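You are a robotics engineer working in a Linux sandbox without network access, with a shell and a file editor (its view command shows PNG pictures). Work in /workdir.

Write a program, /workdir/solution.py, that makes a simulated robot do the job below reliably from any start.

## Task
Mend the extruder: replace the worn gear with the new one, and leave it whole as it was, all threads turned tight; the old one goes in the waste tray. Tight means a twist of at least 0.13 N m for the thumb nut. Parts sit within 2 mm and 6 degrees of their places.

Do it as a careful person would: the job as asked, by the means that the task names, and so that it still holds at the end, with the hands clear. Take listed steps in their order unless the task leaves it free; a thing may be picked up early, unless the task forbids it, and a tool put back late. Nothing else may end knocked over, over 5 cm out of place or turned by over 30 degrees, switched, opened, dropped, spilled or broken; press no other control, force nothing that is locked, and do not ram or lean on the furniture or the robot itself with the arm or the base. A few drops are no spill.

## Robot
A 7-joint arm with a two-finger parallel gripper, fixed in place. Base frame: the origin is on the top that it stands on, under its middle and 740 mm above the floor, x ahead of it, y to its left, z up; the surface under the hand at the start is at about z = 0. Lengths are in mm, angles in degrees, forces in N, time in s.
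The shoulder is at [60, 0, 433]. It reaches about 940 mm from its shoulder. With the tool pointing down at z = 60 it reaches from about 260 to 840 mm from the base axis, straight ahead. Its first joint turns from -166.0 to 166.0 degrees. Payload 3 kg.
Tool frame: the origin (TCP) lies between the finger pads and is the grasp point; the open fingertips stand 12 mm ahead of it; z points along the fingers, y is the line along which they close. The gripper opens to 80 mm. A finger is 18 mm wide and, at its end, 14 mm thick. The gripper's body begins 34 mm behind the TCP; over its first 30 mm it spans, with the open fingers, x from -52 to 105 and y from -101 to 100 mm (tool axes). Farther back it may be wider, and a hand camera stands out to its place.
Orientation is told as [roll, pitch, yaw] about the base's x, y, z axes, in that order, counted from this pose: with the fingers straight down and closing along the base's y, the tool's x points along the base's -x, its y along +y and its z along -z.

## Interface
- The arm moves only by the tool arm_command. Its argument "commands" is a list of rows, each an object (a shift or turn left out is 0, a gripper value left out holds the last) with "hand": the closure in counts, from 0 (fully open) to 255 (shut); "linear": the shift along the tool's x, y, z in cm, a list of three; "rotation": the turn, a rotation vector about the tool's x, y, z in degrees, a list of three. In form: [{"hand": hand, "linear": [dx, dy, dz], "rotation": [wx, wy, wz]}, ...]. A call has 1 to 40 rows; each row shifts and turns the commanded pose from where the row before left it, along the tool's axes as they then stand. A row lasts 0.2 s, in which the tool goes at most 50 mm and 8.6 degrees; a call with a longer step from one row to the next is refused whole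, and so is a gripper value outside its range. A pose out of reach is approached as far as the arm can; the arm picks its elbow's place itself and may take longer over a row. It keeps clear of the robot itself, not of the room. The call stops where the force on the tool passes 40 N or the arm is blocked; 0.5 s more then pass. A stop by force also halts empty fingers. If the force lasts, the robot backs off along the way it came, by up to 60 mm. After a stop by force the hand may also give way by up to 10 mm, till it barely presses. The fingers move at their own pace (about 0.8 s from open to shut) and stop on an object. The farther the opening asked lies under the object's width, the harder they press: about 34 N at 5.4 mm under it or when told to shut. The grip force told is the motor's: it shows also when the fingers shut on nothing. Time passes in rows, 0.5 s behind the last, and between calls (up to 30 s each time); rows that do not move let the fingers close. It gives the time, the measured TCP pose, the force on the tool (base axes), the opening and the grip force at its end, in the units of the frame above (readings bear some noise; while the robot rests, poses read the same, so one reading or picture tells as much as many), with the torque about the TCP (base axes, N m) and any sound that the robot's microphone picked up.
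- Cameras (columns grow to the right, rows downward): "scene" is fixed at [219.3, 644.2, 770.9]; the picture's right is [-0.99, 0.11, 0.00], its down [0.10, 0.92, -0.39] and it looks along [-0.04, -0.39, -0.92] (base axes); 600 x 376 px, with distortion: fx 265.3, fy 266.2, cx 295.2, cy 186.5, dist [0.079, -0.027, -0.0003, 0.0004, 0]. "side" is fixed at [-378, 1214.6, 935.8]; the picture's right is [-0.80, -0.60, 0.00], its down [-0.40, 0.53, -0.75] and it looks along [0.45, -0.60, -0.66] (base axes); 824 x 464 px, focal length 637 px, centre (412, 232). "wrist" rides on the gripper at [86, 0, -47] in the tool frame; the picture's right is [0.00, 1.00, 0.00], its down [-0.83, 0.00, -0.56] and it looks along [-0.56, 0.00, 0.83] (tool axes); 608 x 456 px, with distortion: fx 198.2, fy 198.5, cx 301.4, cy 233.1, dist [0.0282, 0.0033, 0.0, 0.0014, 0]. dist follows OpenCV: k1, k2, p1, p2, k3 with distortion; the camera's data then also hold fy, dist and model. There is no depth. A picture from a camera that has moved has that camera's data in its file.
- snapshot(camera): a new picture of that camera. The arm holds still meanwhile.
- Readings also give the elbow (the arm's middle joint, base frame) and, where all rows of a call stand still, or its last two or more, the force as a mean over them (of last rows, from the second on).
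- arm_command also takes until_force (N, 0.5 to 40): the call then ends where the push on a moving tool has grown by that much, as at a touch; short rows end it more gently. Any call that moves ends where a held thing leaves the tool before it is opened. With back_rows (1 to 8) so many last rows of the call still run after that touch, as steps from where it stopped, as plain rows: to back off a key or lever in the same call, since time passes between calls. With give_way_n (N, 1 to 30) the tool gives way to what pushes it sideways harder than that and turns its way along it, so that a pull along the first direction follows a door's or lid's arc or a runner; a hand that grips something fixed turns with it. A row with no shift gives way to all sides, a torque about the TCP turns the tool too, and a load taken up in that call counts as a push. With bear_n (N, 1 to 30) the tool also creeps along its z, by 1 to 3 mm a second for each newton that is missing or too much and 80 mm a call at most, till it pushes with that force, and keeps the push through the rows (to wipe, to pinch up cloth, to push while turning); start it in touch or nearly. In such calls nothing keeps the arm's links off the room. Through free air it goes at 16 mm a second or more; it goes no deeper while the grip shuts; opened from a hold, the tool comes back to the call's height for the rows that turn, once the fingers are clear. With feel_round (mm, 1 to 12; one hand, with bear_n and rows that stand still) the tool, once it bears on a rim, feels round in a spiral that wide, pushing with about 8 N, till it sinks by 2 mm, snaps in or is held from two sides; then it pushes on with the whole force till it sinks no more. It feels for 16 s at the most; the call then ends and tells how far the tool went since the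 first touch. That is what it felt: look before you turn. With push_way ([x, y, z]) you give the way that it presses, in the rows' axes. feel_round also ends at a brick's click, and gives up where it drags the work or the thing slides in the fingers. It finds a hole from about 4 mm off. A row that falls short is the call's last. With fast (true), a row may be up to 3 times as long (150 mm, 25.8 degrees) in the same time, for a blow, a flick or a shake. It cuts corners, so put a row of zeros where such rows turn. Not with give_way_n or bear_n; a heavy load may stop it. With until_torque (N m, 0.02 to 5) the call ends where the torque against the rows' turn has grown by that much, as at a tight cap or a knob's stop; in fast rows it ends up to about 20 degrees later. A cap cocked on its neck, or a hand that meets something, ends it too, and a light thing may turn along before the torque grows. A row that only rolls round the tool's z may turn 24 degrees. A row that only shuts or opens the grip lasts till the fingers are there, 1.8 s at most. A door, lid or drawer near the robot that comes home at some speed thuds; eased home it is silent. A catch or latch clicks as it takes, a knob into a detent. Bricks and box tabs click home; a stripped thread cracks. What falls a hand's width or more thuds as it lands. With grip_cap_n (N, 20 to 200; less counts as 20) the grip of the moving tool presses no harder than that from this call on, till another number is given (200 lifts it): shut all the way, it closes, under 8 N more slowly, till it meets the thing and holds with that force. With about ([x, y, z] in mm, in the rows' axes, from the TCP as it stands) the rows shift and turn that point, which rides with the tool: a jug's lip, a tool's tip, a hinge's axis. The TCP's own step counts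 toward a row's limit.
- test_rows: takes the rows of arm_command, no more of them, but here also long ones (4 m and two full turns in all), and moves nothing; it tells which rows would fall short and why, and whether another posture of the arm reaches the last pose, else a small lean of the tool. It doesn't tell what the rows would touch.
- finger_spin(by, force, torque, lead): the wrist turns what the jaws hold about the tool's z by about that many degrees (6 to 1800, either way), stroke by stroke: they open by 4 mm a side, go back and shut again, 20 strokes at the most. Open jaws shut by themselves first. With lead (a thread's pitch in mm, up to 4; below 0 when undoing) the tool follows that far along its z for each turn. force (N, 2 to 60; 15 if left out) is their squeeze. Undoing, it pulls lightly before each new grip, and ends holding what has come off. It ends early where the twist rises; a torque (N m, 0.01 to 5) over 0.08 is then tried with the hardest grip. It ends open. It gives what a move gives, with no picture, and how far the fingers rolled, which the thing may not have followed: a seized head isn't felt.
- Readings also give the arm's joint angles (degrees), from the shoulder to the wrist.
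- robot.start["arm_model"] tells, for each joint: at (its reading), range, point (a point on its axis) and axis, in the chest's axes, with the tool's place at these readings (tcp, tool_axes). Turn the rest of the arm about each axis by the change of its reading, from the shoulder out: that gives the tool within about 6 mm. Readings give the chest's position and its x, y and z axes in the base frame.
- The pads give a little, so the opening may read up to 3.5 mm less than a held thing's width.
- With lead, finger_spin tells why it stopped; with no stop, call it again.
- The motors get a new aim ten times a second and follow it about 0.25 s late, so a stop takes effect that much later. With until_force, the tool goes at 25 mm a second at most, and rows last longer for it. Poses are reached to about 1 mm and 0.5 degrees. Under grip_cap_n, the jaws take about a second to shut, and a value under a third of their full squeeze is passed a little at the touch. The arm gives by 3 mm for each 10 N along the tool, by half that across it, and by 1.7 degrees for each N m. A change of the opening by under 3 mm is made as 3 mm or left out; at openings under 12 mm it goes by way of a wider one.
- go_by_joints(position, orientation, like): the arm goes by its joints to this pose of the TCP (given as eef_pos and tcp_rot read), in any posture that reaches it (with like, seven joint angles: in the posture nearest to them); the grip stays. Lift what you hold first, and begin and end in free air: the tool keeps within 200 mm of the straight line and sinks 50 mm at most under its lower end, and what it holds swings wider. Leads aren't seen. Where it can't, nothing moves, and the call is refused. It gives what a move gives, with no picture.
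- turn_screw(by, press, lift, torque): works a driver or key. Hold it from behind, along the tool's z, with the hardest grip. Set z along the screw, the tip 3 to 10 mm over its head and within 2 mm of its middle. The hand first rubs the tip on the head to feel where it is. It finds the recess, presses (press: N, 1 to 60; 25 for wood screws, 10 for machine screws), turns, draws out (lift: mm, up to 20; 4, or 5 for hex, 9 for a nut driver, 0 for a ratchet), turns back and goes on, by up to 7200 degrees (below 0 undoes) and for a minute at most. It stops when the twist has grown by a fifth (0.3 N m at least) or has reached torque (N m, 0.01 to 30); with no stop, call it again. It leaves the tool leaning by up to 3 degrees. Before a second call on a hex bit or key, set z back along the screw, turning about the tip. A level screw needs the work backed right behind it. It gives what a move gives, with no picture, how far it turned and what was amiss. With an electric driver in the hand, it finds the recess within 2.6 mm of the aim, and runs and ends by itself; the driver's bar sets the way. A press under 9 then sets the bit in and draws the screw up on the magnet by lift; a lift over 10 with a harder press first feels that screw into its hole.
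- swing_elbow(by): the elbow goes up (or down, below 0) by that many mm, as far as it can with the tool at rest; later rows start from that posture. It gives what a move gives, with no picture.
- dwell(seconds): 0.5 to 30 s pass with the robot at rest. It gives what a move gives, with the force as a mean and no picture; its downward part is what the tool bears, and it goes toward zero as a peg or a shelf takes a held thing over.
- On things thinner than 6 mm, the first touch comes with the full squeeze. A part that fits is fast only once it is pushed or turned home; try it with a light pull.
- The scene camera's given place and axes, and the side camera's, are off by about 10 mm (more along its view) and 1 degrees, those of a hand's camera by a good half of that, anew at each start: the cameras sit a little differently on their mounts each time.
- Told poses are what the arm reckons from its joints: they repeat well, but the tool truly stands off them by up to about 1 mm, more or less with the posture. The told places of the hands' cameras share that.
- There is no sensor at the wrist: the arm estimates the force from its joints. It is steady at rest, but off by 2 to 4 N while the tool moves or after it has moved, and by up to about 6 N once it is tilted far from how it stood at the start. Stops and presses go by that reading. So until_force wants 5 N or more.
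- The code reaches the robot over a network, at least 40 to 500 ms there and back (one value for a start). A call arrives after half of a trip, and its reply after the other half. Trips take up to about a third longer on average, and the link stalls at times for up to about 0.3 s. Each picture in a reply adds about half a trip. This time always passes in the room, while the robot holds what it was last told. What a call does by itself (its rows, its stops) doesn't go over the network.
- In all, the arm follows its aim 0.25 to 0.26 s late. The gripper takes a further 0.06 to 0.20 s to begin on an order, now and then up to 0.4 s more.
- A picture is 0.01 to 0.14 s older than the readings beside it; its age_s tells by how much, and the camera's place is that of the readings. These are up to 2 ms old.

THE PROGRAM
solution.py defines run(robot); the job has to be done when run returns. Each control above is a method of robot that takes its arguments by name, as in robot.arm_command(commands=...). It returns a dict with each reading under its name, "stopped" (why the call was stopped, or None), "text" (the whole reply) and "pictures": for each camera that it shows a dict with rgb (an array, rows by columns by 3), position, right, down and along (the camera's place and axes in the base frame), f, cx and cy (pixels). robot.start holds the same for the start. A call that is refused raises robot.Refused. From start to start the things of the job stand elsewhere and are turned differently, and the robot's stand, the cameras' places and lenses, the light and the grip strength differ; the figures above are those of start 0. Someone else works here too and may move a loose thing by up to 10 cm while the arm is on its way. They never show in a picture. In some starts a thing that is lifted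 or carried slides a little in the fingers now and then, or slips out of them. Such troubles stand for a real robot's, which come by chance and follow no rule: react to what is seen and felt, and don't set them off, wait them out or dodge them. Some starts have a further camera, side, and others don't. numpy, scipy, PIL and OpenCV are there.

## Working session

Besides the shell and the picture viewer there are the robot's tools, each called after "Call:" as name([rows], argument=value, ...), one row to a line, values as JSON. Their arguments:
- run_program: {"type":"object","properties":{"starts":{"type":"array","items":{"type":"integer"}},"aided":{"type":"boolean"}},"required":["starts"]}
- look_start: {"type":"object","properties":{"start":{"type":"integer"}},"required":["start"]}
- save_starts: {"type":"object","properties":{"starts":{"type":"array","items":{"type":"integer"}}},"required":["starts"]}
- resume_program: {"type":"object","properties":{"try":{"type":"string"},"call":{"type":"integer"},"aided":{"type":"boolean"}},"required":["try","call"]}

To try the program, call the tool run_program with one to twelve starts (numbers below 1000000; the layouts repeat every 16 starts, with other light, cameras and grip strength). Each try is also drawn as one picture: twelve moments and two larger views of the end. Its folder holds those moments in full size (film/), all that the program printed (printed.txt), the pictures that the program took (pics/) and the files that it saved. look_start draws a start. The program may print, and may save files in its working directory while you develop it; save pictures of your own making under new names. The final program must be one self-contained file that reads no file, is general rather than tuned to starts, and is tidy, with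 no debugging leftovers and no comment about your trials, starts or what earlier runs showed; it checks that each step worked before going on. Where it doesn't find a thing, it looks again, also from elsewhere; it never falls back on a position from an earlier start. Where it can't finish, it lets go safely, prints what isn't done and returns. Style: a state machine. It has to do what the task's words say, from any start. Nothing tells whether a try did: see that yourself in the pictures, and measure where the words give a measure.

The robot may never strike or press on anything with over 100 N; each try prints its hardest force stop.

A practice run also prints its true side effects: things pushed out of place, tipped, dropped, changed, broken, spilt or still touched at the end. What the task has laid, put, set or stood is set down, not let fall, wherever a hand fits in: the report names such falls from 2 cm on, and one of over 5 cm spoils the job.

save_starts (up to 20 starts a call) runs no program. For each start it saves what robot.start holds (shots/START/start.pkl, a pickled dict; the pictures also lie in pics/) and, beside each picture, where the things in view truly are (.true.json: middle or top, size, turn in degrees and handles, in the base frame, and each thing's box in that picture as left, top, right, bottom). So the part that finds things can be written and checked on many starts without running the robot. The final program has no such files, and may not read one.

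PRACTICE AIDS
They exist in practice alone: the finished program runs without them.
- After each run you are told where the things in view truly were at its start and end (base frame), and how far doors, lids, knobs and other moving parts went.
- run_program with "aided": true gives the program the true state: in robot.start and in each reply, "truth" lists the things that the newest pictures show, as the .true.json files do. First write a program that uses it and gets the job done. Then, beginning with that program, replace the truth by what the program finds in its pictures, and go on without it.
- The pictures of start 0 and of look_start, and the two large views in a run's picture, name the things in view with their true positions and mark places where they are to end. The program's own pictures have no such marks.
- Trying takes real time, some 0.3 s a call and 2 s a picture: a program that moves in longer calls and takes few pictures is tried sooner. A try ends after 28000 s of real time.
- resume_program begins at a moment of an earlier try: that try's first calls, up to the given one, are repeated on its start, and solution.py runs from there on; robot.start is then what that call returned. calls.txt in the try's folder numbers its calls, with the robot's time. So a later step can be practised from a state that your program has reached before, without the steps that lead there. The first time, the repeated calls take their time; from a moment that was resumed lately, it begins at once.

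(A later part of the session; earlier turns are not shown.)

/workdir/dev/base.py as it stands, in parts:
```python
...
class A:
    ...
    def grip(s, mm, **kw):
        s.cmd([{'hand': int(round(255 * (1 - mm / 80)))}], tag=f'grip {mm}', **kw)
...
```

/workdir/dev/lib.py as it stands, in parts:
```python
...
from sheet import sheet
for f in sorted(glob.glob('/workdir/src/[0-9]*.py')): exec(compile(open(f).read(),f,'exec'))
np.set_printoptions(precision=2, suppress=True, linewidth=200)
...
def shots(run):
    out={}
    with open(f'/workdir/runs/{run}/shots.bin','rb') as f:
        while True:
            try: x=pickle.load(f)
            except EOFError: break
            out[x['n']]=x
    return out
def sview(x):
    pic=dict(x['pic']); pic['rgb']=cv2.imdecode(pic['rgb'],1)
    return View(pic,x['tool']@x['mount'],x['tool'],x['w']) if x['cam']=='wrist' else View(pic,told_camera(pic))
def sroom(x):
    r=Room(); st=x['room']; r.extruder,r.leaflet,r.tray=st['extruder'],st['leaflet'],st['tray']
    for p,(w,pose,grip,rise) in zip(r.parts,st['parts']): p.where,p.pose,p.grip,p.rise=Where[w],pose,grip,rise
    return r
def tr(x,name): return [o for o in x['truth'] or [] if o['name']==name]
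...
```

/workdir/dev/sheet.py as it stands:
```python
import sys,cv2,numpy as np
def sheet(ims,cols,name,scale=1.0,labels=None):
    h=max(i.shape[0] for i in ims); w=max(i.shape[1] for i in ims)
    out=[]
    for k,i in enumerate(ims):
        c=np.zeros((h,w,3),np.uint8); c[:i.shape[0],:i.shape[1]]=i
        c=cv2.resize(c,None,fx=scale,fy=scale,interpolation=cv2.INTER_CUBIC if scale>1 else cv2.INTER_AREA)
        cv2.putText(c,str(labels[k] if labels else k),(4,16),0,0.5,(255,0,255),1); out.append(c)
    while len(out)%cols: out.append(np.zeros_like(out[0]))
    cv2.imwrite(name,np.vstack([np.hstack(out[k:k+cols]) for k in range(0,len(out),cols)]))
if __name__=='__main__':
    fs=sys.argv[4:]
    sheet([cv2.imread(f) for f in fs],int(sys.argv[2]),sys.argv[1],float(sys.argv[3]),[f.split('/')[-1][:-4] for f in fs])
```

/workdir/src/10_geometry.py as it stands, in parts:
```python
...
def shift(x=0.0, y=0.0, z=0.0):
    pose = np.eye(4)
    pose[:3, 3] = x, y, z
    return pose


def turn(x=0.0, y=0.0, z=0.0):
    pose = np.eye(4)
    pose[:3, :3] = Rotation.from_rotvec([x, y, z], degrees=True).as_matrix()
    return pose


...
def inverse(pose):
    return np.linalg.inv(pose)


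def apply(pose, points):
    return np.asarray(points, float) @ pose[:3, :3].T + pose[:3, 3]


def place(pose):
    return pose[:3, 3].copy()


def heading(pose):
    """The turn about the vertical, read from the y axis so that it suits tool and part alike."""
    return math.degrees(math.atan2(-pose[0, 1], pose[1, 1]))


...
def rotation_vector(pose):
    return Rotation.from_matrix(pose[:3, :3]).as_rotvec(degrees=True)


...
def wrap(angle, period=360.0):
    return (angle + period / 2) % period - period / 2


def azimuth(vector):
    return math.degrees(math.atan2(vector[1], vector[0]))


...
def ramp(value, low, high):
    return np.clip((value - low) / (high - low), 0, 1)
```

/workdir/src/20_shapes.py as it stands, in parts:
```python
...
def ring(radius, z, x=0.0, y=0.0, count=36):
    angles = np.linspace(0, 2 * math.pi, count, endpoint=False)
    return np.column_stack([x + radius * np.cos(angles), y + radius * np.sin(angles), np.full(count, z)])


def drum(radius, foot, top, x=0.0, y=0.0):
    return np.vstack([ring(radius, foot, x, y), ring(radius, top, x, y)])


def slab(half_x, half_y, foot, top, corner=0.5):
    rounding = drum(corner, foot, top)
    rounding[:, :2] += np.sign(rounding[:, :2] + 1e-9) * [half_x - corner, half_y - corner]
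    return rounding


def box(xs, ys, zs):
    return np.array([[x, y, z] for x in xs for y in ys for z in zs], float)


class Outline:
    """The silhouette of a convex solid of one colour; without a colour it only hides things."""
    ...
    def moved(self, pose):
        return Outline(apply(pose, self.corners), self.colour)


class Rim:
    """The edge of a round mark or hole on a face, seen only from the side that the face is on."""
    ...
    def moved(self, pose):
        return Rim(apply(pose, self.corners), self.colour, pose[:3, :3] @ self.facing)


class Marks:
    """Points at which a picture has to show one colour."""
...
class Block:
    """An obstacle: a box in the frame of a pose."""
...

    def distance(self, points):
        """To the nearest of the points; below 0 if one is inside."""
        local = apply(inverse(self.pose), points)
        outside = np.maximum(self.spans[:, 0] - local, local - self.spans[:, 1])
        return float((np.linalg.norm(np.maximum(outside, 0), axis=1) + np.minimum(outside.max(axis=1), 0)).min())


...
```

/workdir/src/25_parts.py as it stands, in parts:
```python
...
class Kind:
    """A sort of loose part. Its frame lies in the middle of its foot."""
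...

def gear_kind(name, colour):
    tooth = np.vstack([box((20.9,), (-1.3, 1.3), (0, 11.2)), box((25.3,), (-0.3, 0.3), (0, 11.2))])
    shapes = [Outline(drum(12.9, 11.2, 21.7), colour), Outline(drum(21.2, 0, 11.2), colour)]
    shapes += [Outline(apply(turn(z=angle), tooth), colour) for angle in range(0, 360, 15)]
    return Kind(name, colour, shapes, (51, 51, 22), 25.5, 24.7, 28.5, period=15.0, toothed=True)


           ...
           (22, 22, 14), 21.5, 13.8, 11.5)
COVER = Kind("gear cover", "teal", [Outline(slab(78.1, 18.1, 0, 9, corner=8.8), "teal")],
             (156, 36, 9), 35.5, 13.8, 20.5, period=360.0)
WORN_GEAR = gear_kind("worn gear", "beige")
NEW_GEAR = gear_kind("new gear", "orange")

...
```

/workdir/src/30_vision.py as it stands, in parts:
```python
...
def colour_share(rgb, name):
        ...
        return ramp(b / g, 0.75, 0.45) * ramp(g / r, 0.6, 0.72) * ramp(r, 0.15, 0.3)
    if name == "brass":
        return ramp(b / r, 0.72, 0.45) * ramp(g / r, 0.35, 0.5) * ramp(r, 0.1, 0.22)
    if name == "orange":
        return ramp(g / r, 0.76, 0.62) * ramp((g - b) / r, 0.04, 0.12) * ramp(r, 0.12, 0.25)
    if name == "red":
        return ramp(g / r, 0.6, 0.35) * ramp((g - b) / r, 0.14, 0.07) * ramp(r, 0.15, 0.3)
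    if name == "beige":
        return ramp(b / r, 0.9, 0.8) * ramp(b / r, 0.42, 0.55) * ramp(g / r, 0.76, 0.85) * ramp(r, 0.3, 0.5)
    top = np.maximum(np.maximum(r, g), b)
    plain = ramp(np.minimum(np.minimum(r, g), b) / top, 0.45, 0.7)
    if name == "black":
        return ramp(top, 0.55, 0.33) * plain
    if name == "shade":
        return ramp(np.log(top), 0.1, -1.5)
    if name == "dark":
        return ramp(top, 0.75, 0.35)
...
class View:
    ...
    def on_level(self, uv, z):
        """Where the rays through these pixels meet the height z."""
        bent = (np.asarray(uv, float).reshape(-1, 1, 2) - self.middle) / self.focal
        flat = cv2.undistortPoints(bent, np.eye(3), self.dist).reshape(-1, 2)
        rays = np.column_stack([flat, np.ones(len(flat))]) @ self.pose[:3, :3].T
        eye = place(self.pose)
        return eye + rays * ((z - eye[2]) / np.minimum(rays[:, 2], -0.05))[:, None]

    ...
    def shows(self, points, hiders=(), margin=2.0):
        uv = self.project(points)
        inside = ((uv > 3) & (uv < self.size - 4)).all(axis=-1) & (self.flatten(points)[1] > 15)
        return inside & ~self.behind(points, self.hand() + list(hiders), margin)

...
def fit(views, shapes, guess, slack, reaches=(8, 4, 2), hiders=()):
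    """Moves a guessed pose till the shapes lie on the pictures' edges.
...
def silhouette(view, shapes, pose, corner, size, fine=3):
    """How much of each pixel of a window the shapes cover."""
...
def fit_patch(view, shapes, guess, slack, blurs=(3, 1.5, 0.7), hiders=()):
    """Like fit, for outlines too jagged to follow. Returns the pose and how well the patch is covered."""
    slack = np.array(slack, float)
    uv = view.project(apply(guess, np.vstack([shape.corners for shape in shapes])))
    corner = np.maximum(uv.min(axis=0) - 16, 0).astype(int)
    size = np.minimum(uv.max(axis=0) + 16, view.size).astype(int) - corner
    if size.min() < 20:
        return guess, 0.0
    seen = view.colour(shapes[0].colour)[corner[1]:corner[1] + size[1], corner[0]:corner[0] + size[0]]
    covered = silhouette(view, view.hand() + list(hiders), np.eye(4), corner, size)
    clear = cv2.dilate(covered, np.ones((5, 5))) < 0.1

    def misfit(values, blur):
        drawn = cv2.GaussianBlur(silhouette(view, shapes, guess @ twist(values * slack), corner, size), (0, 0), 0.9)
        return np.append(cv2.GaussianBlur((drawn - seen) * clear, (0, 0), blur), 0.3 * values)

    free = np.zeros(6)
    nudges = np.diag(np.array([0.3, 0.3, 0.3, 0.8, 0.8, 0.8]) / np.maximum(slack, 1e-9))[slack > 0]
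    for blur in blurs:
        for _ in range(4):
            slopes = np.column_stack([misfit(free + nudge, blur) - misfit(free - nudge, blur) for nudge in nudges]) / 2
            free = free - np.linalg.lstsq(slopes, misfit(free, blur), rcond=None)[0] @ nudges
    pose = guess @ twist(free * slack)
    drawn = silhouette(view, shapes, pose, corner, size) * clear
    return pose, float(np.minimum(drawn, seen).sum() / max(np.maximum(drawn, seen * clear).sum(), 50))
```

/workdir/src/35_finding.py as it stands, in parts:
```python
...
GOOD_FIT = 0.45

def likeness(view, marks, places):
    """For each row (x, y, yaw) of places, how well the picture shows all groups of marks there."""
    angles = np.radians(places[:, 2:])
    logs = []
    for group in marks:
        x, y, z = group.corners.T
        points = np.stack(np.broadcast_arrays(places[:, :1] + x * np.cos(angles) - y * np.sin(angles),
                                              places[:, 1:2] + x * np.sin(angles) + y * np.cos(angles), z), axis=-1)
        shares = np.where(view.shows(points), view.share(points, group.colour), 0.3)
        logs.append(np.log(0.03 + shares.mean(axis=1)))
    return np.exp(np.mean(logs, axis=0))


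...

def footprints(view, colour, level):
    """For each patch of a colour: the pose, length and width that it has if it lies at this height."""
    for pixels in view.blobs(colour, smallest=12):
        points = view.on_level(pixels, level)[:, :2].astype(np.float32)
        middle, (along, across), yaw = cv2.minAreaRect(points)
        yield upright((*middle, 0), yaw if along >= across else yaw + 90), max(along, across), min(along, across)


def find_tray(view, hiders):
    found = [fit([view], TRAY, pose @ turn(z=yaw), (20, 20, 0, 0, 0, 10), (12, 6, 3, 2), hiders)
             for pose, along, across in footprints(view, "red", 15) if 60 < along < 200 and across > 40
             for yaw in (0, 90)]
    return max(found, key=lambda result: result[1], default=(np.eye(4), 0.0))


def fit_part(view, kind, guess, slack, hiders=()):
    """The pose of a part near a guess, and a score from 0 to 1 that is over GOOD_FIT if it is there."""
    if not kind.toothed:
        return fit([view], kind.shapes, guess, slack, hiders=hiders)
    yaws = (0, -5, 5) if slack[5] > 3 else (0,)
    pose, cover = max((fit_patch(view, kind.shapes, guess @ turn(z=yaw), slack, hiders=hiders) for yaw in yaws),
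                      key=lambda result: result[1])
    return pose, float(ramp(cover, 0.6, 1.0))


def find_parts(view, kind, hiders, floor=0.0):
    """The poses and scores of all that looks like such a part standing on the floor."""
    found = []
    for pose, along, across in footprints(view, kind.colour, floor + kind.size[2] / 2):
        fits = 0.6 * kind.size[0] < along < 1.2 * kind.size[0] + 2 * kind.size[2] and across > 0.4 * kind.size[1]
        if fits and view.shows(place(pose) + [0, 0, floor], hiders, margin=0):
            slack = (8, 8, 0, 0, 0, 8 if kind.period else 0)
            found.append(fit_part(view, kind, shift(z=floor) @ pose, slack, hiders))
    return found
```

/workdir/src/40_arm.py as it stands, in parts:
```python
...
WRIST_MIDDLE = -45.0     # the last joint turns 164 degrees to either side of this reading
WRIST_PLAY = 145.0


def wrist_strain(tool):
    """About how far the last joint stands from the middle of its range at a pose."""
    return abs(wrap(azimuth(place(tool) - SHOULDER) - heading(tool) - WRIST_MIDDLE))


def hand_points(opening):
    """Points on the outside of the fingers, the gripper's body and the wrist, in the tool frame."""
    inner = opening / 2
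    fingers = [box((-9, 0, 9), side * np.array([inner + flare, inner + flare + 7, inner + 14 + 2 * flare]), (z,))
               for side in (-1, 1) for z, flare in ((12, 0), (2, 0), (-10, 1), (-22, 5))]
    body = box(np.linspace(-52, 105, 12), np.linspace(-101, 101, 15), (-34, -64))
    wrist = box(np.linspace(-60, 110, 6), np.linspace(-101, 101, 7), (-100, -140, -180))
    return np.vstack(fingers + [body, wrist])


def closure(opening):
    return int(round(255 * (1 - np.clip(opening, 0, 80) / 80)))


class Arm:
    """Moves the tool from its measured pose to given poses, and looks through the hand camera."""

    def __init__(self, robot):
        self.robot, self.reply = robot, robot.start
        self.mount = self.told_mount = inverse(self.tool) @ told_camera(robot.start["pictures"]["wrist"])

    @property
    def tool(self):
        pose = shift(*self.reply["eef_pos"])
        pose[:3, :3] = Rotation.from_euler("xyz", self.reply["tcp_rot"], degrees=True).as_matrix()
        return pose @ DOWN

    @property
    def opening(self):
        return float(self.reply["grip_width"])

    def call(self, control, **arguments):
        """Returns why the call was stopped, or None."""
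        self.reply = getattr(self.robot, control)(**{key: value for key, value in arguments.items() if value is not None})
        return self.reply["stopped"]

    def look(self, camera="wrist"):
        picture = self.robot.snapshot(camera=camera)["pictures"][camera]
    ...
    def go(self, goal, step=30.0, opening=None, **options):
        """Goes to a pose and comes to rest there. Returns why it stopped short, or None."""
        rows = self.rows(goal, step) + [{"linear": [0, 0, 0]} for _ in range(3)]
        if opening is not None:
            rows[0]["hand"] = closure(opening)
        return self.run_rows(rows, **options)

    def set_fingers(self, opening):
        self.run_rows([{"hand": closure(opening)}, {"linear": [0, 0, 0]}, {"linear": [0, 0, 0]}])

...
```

View /workdir/v/a.png

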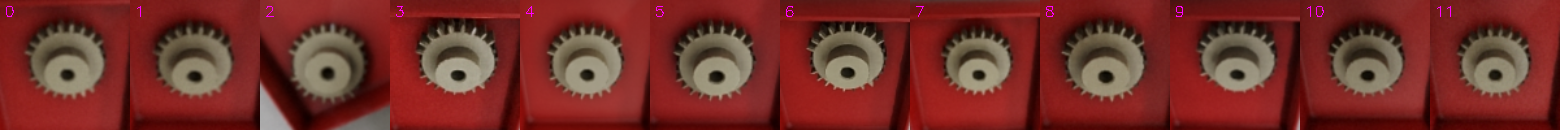

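```bash
cd /workdir && python3 - <<'E'
def sub(p,a,b):
    s=open(p).read(); assert a in s,(p,a); open(p,'w').write(s.replace(a,b))
sub('src/30_vision.py','ramp(b / r, 0.9, 0.8) * ramp(b / r, 0.42, 0.55) * ramp(g / r, 0.76, 0.85) * ramp(r, 0.3, 0.5)','ramp(b / r, 0.91, 0.84) * ramp(b / r, 0.48, 0.6) * ramp(g / r, 0.76, 0.85) * ramp(r, 0.12, 0.25)')
sub('src/25_parts.py','''COVER = Kind("gear cover", "teal", [Outline(slab(78.1, 18.1, 0, 9, corner=8.8), "teal")],''','''COVER = Kind("gear cover", "teal", [Rim(ring(radius, 9, x), "not teal") for x, radius in ((66, 3.5), (16, 3.3), (-18, 4.2), (-66, 3.5))]
             + [Outline(slab(78.1, 18.1, 0, 9, corner=8.8), "teal")],''')
sub('src/25_parts.py','''def gear_kind(name, colour):
    tooth = np.vstack([box((20.9,), (-1.3, 1.3), (0, 11.2)), box((25.3,), (-0.3, 0.3), (0, 11.2))])''','''def gear_kind(name, colour, root, tip):
    tooth = np.vstack([box((20.9,), (-root, root), (0, 11.2)), box((tip,), (-0.3, 0.3), (0, 11.2))])''')
sub('src/25_parts.py','"worn gear", "beige")','"worn gear", "beige", 0.8, 24.0)')
sub('src/25_parts.py','"new gear", "orange")','"new gear", "orange", 1.3, 25.3)')
E
cd dev && cat > t19.py <<'E'
from lib import *
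import os
rng=np.random.default_rng(1)
res={}
def held(view,kind,grip):
    slack={'thumb nut':(0.2,0.2,3,0,0,0),'feed knob':(0.2,0.2,3,0,0,0),'gear cover':(3,0.5,3,0.5,2,0.5)}.get(kind.name,(1,0.3,3,0,0,6))
    c=[fit_part(view,kind,view.tool@shift(z=dz)@grip,slack) for dz in ((0,4) if kind.toothed else (0,3,6))]
    p,s=max(c,key=lambda r:r[1]); return inverse(view.tool)@p,s
for d in sorted(glob.glob('/workdir/runs/015_*')):
    S=shots(os.path.basename(d)); seen={}
    for k,x in S.items():
        r=sroom(x); h=r.held
        if not h or place(x['tool'])[2]<40: continue
        seen[h.kind.name]=seen.get(h.kind.name,0)+1
        if seen[h.kind.name]>6: continue
        v=sview(x); t=time.time(); g,s=held(v,h.kind,shift(z=-rng.uniform(0,6))@h.grip)
        e=place(g)-place(h.grip); rv=rotation_vector(inverse(h.grip)@g)
        res.setdefault(h.kind.name,[]).append([*e,rv[1],wrap(rv[2],15),s,time.time()-t,int(d.split('start')[1]),k])
for k,a in res.items():
    a=np.array(a); print(k,len(a),'med',np.median(a,0)[:7],'sd',a.std(0)[:6],'min score',a[:,5].min().round(2))
    o=a[np.argsort(-np.abs(a[:,2]-np.median(a[:,2])))[:4]]; print('    ',[ (round(r[2],1),round(r[5],2),int(r[7]),int(r[8])) for r in o.tolist()])
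E
time python3 t19.py
```

```text
feed knob 42 med [ 0.   -0.02  0.12 -0.    0.    0.95  0.04] sd [0.03 0.03 0.24 0.   0.   0.13] min score 0.59
     [(-0.4, 1.0, 7, 240), (-0.4, 1.0, 7, 243), (0.6, 0.89, 12, 25), (0.5, 0.98, 12, 22)]
thumb nut 68 med [-0.05 -0.01  0.01 -0.    0.    0.6   0.06] sd [0.01 0.03 0.4  0.   0.   0.08] min score 0.39
     [(-1.0, 0.57, 12, 45), (-1.0, 0.6, 12, 48), (0.9, 0.58, 8, 48), (0.9, 0.52, 8, 45)]
gear cover 48 med [ 0.   -0.09  0.16  0.1  -0.    0.78  0.08] sd [0.32 0.09 1.47 0.17 0.13 0.06] min score 0.73
     [(5.7, 0.92, 8, 88), (4.4, 0.8, 3, 149), (4.3, 0.8, 3, 158), (4.2, 0.77, 3, 153)]
worn gear 24 med [-1.28 -0.77  1.33 -0.   -1.01  0.77  0.21] sd [2.05 0.3  0.99 0.   1.84 0.09] min score 0.38
     [(4.5, 0.64, 9, 105), (3.3, 0.38, 8, 106), (-0.0, 0.8, 6, 101), (2.4, 0.79, 3, 107)]
new gear 24 med [-1.31 -0.07  0.6   0.   -0.32  0.88  0.21] sd [0.57 0.12 0.33 0.   2.99 0.02] min score 0.85
     [(-0.0, 0.9, 10, 128), (1.2, 0.86, 8, 126), (1.2, 0.88, 8, 123), (0.1, 0.93, 10, 125)]
real	0m22.612s
user	0m22.512s
sys	0m0.192s
```

```bash
cd /workdir/dev && cat > t19.py <<'E'
from lib import *
import os
rng=np.random.default_rng(1)
for d in sorted(glob.glob('/workdir/runs/015_*')):
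    S=shots(os.path.basename(d)); out=[]
    for k,x in S.items():
        r=sroom(x); h=r.held
        if not h or h.kind is not NEW_GEAR or place(x['tool'])[2]<40: continue
        v=sview(x); g0=shift(z=-rng.uniform(0,6))@h.grip
        p,s=fit_part(v,h.kind,v.tool@g0,(0,0,3,0,0,6)); g=inverse(v.tool)@p
        o=tr(x,'new gear')[0]
        out.append('z%.1f roll%.1f err%.1f s%.2f'%(g[2,3]-h.grip[2,3],wrap(heading(p)-heading(v.tool@h.grip),15),wrap(heading(p)-o['yaw'],15),s))
    print(d[-2:],' | '.join(out[:3]))
E
python3 t19.py; cd ..; for s in 2 6 7 10 11 12 13 15 8; do awk '/== FIT new gear/{c=1} /== PICK_UP gear cover/{c=0} c' runs/015_start$s/log.txt | grep "^blocked\|^rise\|first touch" | sed -e 's/.*first touch.: \(\[[^]]*\]\).*/\1/' | tr '\n' ' '; echo; done
```

```text
10 z-0.4 roll-5.2 err-0.6 s0.92 | z-0.4 roll-5.4 err-0.3 s0.90
11 z-0.2 roll-3.4 err-0.2 s0.87 | z-0.3 roll-3.4 err-0.2 s0.85
12 z-0.7 roll0.4 err0.5 s0.83 | z-0.4 roll0.4 err0.0 s0.82
13 z-0.6 roll0.2 err0.0 s0.91 | z-0.5 roll0.2 err-0.6 s0.90
14 z-0.5 roll-6.3 err-0.3 s0.88 | z-0.6 roll-6.3 err0.2 s0.85 | z-0.4 roll5.7 err-0.1 s0.86
15 z-0.1 roll0.7 err1.5 s0.83 | z-0.1 roll0.7 err1.5 s0.82
t2 z-0.6 roll-0.7 err-0.3 s0.88 | z-0.7 roll-0.8 err0.1 s0.87
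t3 z-1.0 roll-0.0 err0.3 s0.86 | z-0.8 roll0.0 err0.4 s0.84
t6 z-0.2 roll0.1 err-0.1 s0.86 | z-0.2 roll0.2 err0.7 s0.85
t7 z-0.4 roll-0.2 err-0.7 s0.92 | z-0.2 roll-0.2 err-0.2 s0.89
t8 z-0.6 roll-0.4 err-0.9 s0.82 | z-0.6 roll-0.4 err-0.3 s0.79
t9 
blocked 25.3 [-0.1, -0.7, 0.0] rise -0.1 
blocked 25.8 [-0.1, -0.9, 0.0] rise 0.1 
rise -0.5 
blocked 8.8 [-0.5, -0.3, -8.6] rise -0.5 
blocked 8.0 [-0.3, -0.3, -8.0] rise -0.1 
blocked 25.3 [-0.8, -0.5, -0.1] rise -0.2 
rise -0.4 
rise -0.2 
blocked 25.5 [0.0, -0.6, -25.6] rise 0.0 
```

```bash
cd /workdir && cat > src/25_parts.py <<'E'
# ---------------------------------------------------------------- the things of the job

@dataclass(frozen=True)
class Kind:
    """A sort of loose part. Its frame lies in the middle of its foot."""
    name: str
    size: tuple
    shapes: list          # what is fitted to pictures; the last one is its main outline
    cues: list            # the patches that it shows as: colour, height, length and width
    width: float          # across the place where it is gripped
    grip_height: float    # of the TCP over its foot
    entry: float          # over its seat, where it meets its pin or stud
    play: tuple           # how it can shift and turn between the fingers
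    period: float = 0.0   # the least turn after which it fits again; 0 for round parts
    toothed: bool = False

    def solid(self):
        """Its rough silhouette."""
        if self.toothed:
            return [Outline(drum(25.5, 0, 11.5)), Outline(drum(13, 11, 22))]
        return [Outline(self.shapes[-1].corners)]


def gear_kind(name, colour, root, tip):
    tooth = np.vstack([box((20.9,), (-root, root), (0, 11.2)), box((tip,), (-0.3, 0.3), (0, 11.2))])
    shapes = [Outline(apply(turn(z=angle), tooth), colour) for angle in range(0, 360, 15)]
    shapes += [Outline(drum(12.9, 11.2, 21.7), colour), Outline(drum(21.2, 0, 11.2), colour)]
    return Kind(name, (51, 51, 22), shapes, [(colour, 11, 51, 51)], width=25.0, grip_height=24.7, entry=28.5,
                play=(0, 0, 3, 0, 0, 6), period=15.0, toothed=True)


KNOB = Kind("feed knob", (26, 26, 17), [Outline(np.vstack([drum(12.65, 0.3, 14.8), ring(10.65, 16.7)]), "yellow")],
            [("yellow", 8, 26, 26)], width=25.0, grip_height=13.8, entry=10.5, play=(0.2, 0.2, 3, 0, 0, 0))
NUT = Kind("thumb nut", (22, 22, 14), [Rim(ring(4.75, 14), "brass"), Outline(drum(10.7, 1.0, 13.6), "black")],
           [("black", 7, 22, 22), ("brass", 14, 9, 5)], width=21.2, grip_height=13.8, entry=11.5,
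           play=(0.2, 0.2, 3, 0, 0, 0))
COVER_HOLES = [Rim(ring(radius, 9, x), "not teal") for x, radius in ((66, 3.5), (16, 3.3), (-18, 4.2), (-66, 3.5))]
COVER = Kind("gear cover", (156, 36, 9), COVER_HOLES + [Outline(slab(78.1, 18.1, 0, 9, corner=8.8), "teal")],
             [("teal", 5, 156, 36)], width=35.0, grip_height=13.8, entry=20.5, play=(3, 0.5, 3, 0.5, 2, 0.5), period=360.0)
WORN_GEAR = gear_kind("worn gear", "beige", root=0.8, tip=24.0)
NEW_GEAR = gear_kind("new gear", "orange", root=1.3, tip=25.3)

# The extruder's frame lies on the table under the cover's middle, with x toward the knob.
KNOB_SEAT = shift(16, 0, 96)
NUT_SEATS = [shift(66, 0, 95.5), shift(-66, 0, 95.5)]
COVER_SEAT = shift(0, 0, 86.5)
GEAR_SEAT = shift(-18, 0, 64) @ turn(z=7.5)

STUDS = [Outline(drum(radius, foot, 106.4, x), "not teal") for x, radius, foot in ((66, 3, 86.5), (-66, 3, 86.5), (16, 2.5, 77))]
POSTS = [Outline(drum(7.7, 62, 86.3, x), "teal") for x in (66, -66)]
PINION = Outline(drum(12.5, 62, 77, x=16))
HOT_END = Outline(box((-30, -6), (-80, -15), (38, 62)))
BEAM = Outline(slab(77.7, 21.5, 47.5, 60.3, corner=2), "teal")
PLATE = Outline(slab(109.7, 59.8, 1.7, 7.1, corner=1), "shade")
BODY_MARKS = [Marks(box((-72, -50, 36, 50, 72), (-14, 14), (60,)), "teal"),
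              Marks(box((-102, -60, 60, 102), (-53, 53), (7,)), "grey"),
              Marks(np.vstack([box((-120, 120), (-50, 0, 50), (0,)), box((-95, 95), (-72, 72), (0,))]), "pale")]
TOP_MARKS = [Marks(box((-76, -48, -34, -4, 38, 48, 76), (-12, 12), (95,)), "teal"),
             Marks(ring(6, 110, x=16, count=6), "yellow"),
             Marks(ring(8, 106, x=66, count=8), "black"), Marks(ring(8, 106, x=-66, count=8), "black")]
PLATE_BLOCK = Block((-110, 110), (-60, 60), (0, 7.2))
BEAM_BLOCK = Block((-78, 78), (-22, 22), (0, 60.5))
COVER_BLOCK = Block((-78, 78), (-18, 18), (0, 95.5))
BODY_BLOCKS = [PLATE_BLOCK, BEAM_BLOCK, Block((-45, 45), (-26, 26), (0, 47)), Block((-30, -6), (-78, -15), (0, 62)),
               Block((58, 74), (-8, 8), (0, 86.5)), Block((-74, -58), (-8, 8), (0, 86.5)), Block((4, 28), (-12, 12), (0, 77))]
BODY_BLOCKS += [Block((x - 3, x + 3), (-3, 3), (0, top)) for x, top in ((66, 107), (-66, 107), (16, 107), (-18, 93))]

TRAY = [Outline(np.vstack([slab(57.7, 47.6, 0.5, 1, corner=5), slab(59.2, 49.4, 23.2, 24.2, corner=5)]), "red")]
TRAY_FLOOR = Block((-55, 55), (-45, 45), (0, 4))
TRAY_WALLS = ([Block(xs, (-50, 50), (0, 25)) for xs in ((-60, -55), (55, 60))]
              + [Block((-60, 60), ys, (0, 25)) for ys in ((-50, -45), (45, 50))])

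# The leaflet's frame lies in the middle of its lower edge; its board leans back toward y.
BOARD = turn(x=63)
LEAFLET = moved([Outline(box((-212, 212), (0, 302), (0,)))], BOARD)
LEAFLET_ICONS = moved([Marks([[-115, 131, 0], [-151, 76, 0], [135, 73, 0]], "yellow")], BOARD)
LEAFLET_MARKS = LEAFLET_ICONS + moved([
    Marks([[-64, 203, 0], [-50, 212, 0], [-37, 203, 0], [-16, 260, 0]], "orange"),
    Marks(box((95, 155), (66, 80), (0,)), "teal"),
    Marks(box((63, 150, 187), (42, 104), (0,)), "black"),
    Marks([[-80, 65, 0], [5, 35, 0], [30, 56, 0], [-130, 172, 0], [-182, 190, 0]], "dark"),
    Marks([[47, 100, 0], [47, 35, 0], [150, 27, 0], [80, 27, 0], [202, 70, 0], [-120, 100, 0], [-60, 30, 0]], "pale"),
], BOARD)
LEAFLET_BLOCK = Block((-212, 212), (0, 302), (-140, 0), BOARD)

TABLE_TOP = Block((-2000, 2000), (-2000, 2000), (-50, 0))
ROBOT_STAND = Block((-215, 150), (-135, 218), (0, 100))
SHOULDER = np.array([60.0, 0.0, 0.0])


E
python3 - <<'E'
def sub(p,a,b):
    s=open(p).read(); assert a in s,(p,a); open(p,'w').write(s.replace(a,b))
sub('src/20_shapes.py','''    def distance(self, points):''','''    @property
    def top(self):
        return self.spans[2, 1]

    def bears(self, pose, overhang=5.0):
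        """Whether a pose lies over the block."""
        return self.distance([[*place(pose)[:2], self.top]]) <= overhang

    def distance(self, points):''')
sub('src/30_vision.py','seen = view.colour(shapes[0].colour)','seen = view.colour(shapes[-1].colour)')
s=open('src/35_finding.py').read()
s=s[:s.index('def find_parts(')]+'''def best_of(results):
    return max(results, key=lambda result: result[1], default=(np.eye(4), 0.0))


def find_parts(view, kind, floor, hiders):
    """The poses and scores of all that looks like such a part standing on a floor."""
    found = []
    for colour, height, long, wide in kind.cues:
        for pose, along, across in footprints(view, colour, floor.top + height):
            guess = shift(z=floor.top) @ pose
            sized = 0.6 * long < along < 1.2 * long + 2 * kind.size[2] and across > 0.4 * wide
            if sized and floor.bears(pose, 15) and view.shows(apply(guess, (0, 0, height)), hiders, margin=0):
                found.append(fit_part(view, kind, guess, (8, 8, 0, 0, 0, 8 if kind.period else 0), hiders))
    return [(pose, score) for pose, score in found if score >= GOOD_FIT and floor.bears(pose)]


'''
s=s.replace('''    found = [fit([view], TRAY, pose @ turn(z=yaw), (20, 20, 0, 0, 0, 10), (12, 6, 3, 2), hiders)
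             for pose, along, across in footprints(view, "red", 15) if 60 < along < 200 and across > 40
             for yaw in (0, 90)]
    return max(found, key=lambda result: result[1], default=(np.eye(4), 0.0))
''','''    return best_of(fit([view], TRAY, pose @ turn(z=yaw), (20, 20, 0, 0, 0, 10), (12, 6, 3, 2), hiders)
                   for pose, along, across in footprints(view, "red", 15) if 60 < along < 200 and across > 40
                   for yaw in (0, 90))
''').replace('''    pose, cover = max((fit_patch(view, kind.shapes, guess @ turn(z=yaw), slack, hiders=hiders) for yaw in yaws),
                      key=lambda result: result[1])
''','''    pose, cover = best_of(fit_patch(view, kind.shapes, guess @ turn(z=yaw), slack, hiders=hiders) for yaw in yaws)
''').replace('def footprints(view, colour, level):','def footprints(view, colour, height):').replace('view.on_level(pixels, level)','view.on_level(pixels, height)').replace('smallest=12','smallest=8')
b=s[s.index('def best_of'):s.index('def find_parts(')]
s=s.replace(b,'').replace('def likeness(',b+'def likeness(')
open('src/35_finding.py','w').write(s)

s=open('src/40_arm.py').read()
a=s.index('def hand_points'); b=s.index('def closure')
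s=s[:a]+'''def hand_points(tool, opening):
    """Points on the outside of the fingers, the gripper and the wrist, with the tool at a pose."""
    inner = opening / 2
    fingers = [box((-9, 0, 9), side * np.array([inner + flare, inner + flare + 7, inner + 14 + 2 * flare]), (z,))
               for side in (-1, 1) for z, flare in ((12, 0), (2, 0), (-10, 1), (-22, 6))]
    forearm = turn(z=azimuth(SHOULDER - place(tool)))
    wrist = apply(tool, (0, 0, -215)) + apply(forearm, drum(55, -50, 20, x=88)[::3])
    return np.vstack([apply(tool, np.vstack(fingers + [GRIPPER])), wrist])


'''+s[b:]
s=s.replace('''WRIST_PLAY = 145.0
''','''WRIST_PLAY = 145.0
GRIPPER = np.vstack([box((-26, -13, 0, 13, 26), np.linspace(-101, 101, 21), (-34,)),
                     box((-32, 32), np.linspace(-101, 101, 21), (-55, -80, -105, -145)),
                     box((-52, -39), (-18, -6, 6, 18), (-36, -55, -75)),
                     box((68, 81, 94, 106), (-16, 0, 16), (-34, -55, -75)), [[50, 0, -70]], ring(48, -105, count=12)])
''')
s=s.replace('''    def call(self, control''','''    def holds(self, kind):
        return abs(self.opening - kind.width) < 3.5 and self.reply["finger_force"] > 5

    def call(self, control''')
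s=s.replace('[{"linear": [0, 0, 0]} for _ in range(3)]','rest(3)').replace('[{"hand": closure(opening)}, {"linear": [0, 0, 0]}, {"linear": [0, 0, 0]}]','[{"hand": closure(opening)}] + rest(2)')
s=s.replace('''class Arm:''','''def rest(count):
    return [{"linear": [0, 0, 0]} for _ in range(count)]


class Arm:''')
open('src/40_arm.py','w').write(s)
E
cat > src/50_room.py <<'E'
# ---------------------------------------------------------------- what is known of the workplace

class Where(Enum):
    SEAT = auto()       # home in the extruder
    LOOSE = auto()      # on its pin or stud, but not home
    HAND = auto()
    LYING = auto()      # put down or fallen, at a known pose
    LOST = auto()
    TRAY = auto()


class Part:
    def __init__(self, kind, seat, where):
        self.kind, self.seat, self.where = kind, seat, where
        self.pose = np.eye(4)      # in the base frame, where it was last known off the extruder
        self.grip = np.eye(4)      # in the tool frame, while it is held
        self.rise = 0.0            # over its seat, while it is mounted
        self.regrip = False        # it is held too badly to be fitted

    @property
    def mounted(self):
        return self.where in (Where.SEAT, Where.LOOSE)

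    def mounted_shapes(self):
        """What it adds to the extruder's looks; only a seated smooth part has a sure outline."""
        if self.where is Where.SEAT and not self.kind.toothed:
            return moved(self.kind.shapes[-1:], self.seat)
        lift = self.kind.entry if self.where is Where.LOOSE else 0
        return moved([Outline(np.vstack([shape.corners, shape.corners + [0, 0, lift]])) for shape in self.kind.solid()], self.seat)

    def block(self, pose):
        x, y, z = self.kind.size
        return Block((-x / 2, x / 2), (-y / 2, y / 2), (0, z), pose)


class Room:
    def __init__(self):
        self.extruder = self.leaflet = self.tray = None
        self.knob = Part(KNOB, KNOB_SEAT, Where.SEAT)
        self.nuts = [Part(NUT, seat, Where.SEAT) for seat in NUT_SEATS]
        self.cover = Part(COVER, COVER_SEAT, Where.SEAT)
        self.worn = Part(WORN_GEAR, GEAR_SEAT, Where.SEAT)
        self.new = Part(NEW_GEAR, GEAR_SEAT, Where.LOST)
        self.parts = [self.knob, *self.nuts, self.cover, self.worn, self.new]

    @property
    def held(self):
        return next((part for part in self.parts if part.where is Where.HAND), None)

    def pose_of(self, part):
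        return self.extruder @ shift(z=part.rise) @ part.seat if part.mounted else part.pose

    def extruder_shapes(self, without=None):
        """The extruder as it is now, in its own frame, from the top down."""
        def shapes_of(parts):
            return [shape for part in parts if part.mounted and part is not without for shape in part.mounted_shapes()]

        bare = [] if self.cover.mounted else STUDS + POSTS
        return shapes_of(self.parts[:4]) + bare + shapes_of(self.parts[4:]) + [PINION, HOT_END, BEAM, PLATE]

    def held_shapes(self, view):
        return moved(self.held.kind.solid(), view.tool @ self.held.grip) if self.held and view.tool is not None else []

    def hiders(self, view, over=0.0, without=None):
        """What may stand before things at a height, or is printed to look like them."""
        taller = [shape for shape in self.extruder_shapes(without)[:-1] if shape.corners[:, 2].max() > over + 1]
        return self.held_shapes(view) + moved(taller, self.extruder) + ([] if self.leaflet is None else moved(LEAFLET, self.leaflet))

    def floors(self):
        """The blocks on whose tops a part can come to lie."""
        on_extruder = moved([PLATE_BLOCK, COVER_BLOCK if self.cover.mounted else BEAM_BLOCK], self.extruder)
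        return [TABLE_TOP] + on_extruder + ([] if self.tray is None else [TRAY_FLOOR.moved(self.tray)])

    def clearance(self, points, without=None):
        """How near the points come to anything that stands on the table."""
        blocks = [ROBOT_STAND] + [part.block(self.pose_of(part)) for part in self.parts
                                  if (part.mounted or part.where is Where.LYING) and part is not without and self.extruder is not None]
        for pose, own in ((self.extruder, BODY_BLOCKS), (self.leaflet, [LEAFLET_BLOCK]), (self.tray, TRAY_WALLS)):
            blocks += [] if pose is None else moved(own, pose)
        return min(block.distance(points) for block in blocks)


E
cd dev && sed -i 's/Where\[w\]/Where[{"THREAD":"LOOSE","TABLE":"LYING"}.get(w,w)]/' lib.py && cat > t20.py <<'E'
import sys,glob
src=open('lib.py').read().replace("src/[0-9]*.py","src/[1-5]*.py"); exec(src)
import os
def on_axis(r,part,view):
    kind=part.kind; seat=r.extruder@part.seat
    hid=r.hiders(view,over=seat[2,3]+kind.size[2]/2,without=part)
    slack=(0.3,0.3,3,0,0,6 if kind.toothed else 0)
    return best_of(fit_part(view,kind,shift(z=rise)@seat,slack,hid) for rise in np.arange(0,kind.entry+1,8 if kind.toothed else 4))
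res={}
for d in sorted(glob.glob('/workdir/runs/015_*'))[::2]:
    S=shots(os.path.basename(d))
    for k,x in list(S.items())[6:]:
        r=sroom(x); loc=apply(inverse(r.extruder),place(x['tool']))
        if abs(loc[0])>80 or abs(loc[1])>10 or loc[2]<140 or r.held: continue
        v=sview(x)
        for i,p in enumerate(r.parts):
            if abs(loc[0]-p.seat[0,3])>5 and p.mounted: continue
            if p.kind.toothed and r.cover.mounted: continue
            if i<3 and not r.cover.mounted: continue
            pose,s=on_axis(r,p,v)
            res.setdefault((p.kind.name,p.mounted),[]).append((s,pose[2,3]-(r.extruder@p.seat)[2,3]))
for k,a in res.items():
    a=np.array(a); print(k,len(a),'score',np.percentile(a[:,0],[0,50,100]),'rise',np.percentile(a[:,1],[0,50,100]))
E
time python3 t20.py
```

```text
('feed knob', True) 6 score [1. 1. 1.] rise [-0.18  0.15  0.43]
('feed knob', False) 18 score [0. 0. 0.] rise [0. 0. 0.]
('thumb nut', True) 12 score [0.71 0.87 0.91] rise [-0.44  0.07  1.84]
('thumb nut', False) 18 score [0.   0.   0.15] rise [-4.48  0.    0.  ]
('gear cover', True) 10 score [0.53 0.71 0.85] rise [-0.13  0.19  0.76]
('gear cover', False) 6 score [0.45 0.46 0.48] rise [-12.62 -11.35  -9.58]
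('worn gear', True) 6 score [0.65 0.75 0.76] rise [-2.58 -0.85  0.41]
('new gear', False) 6 score [0. 0. 0.] rise [-54.21 -43.68 -35.74]
real	0m9.341s
user	0m9.415s
sys	0m0.068s
```

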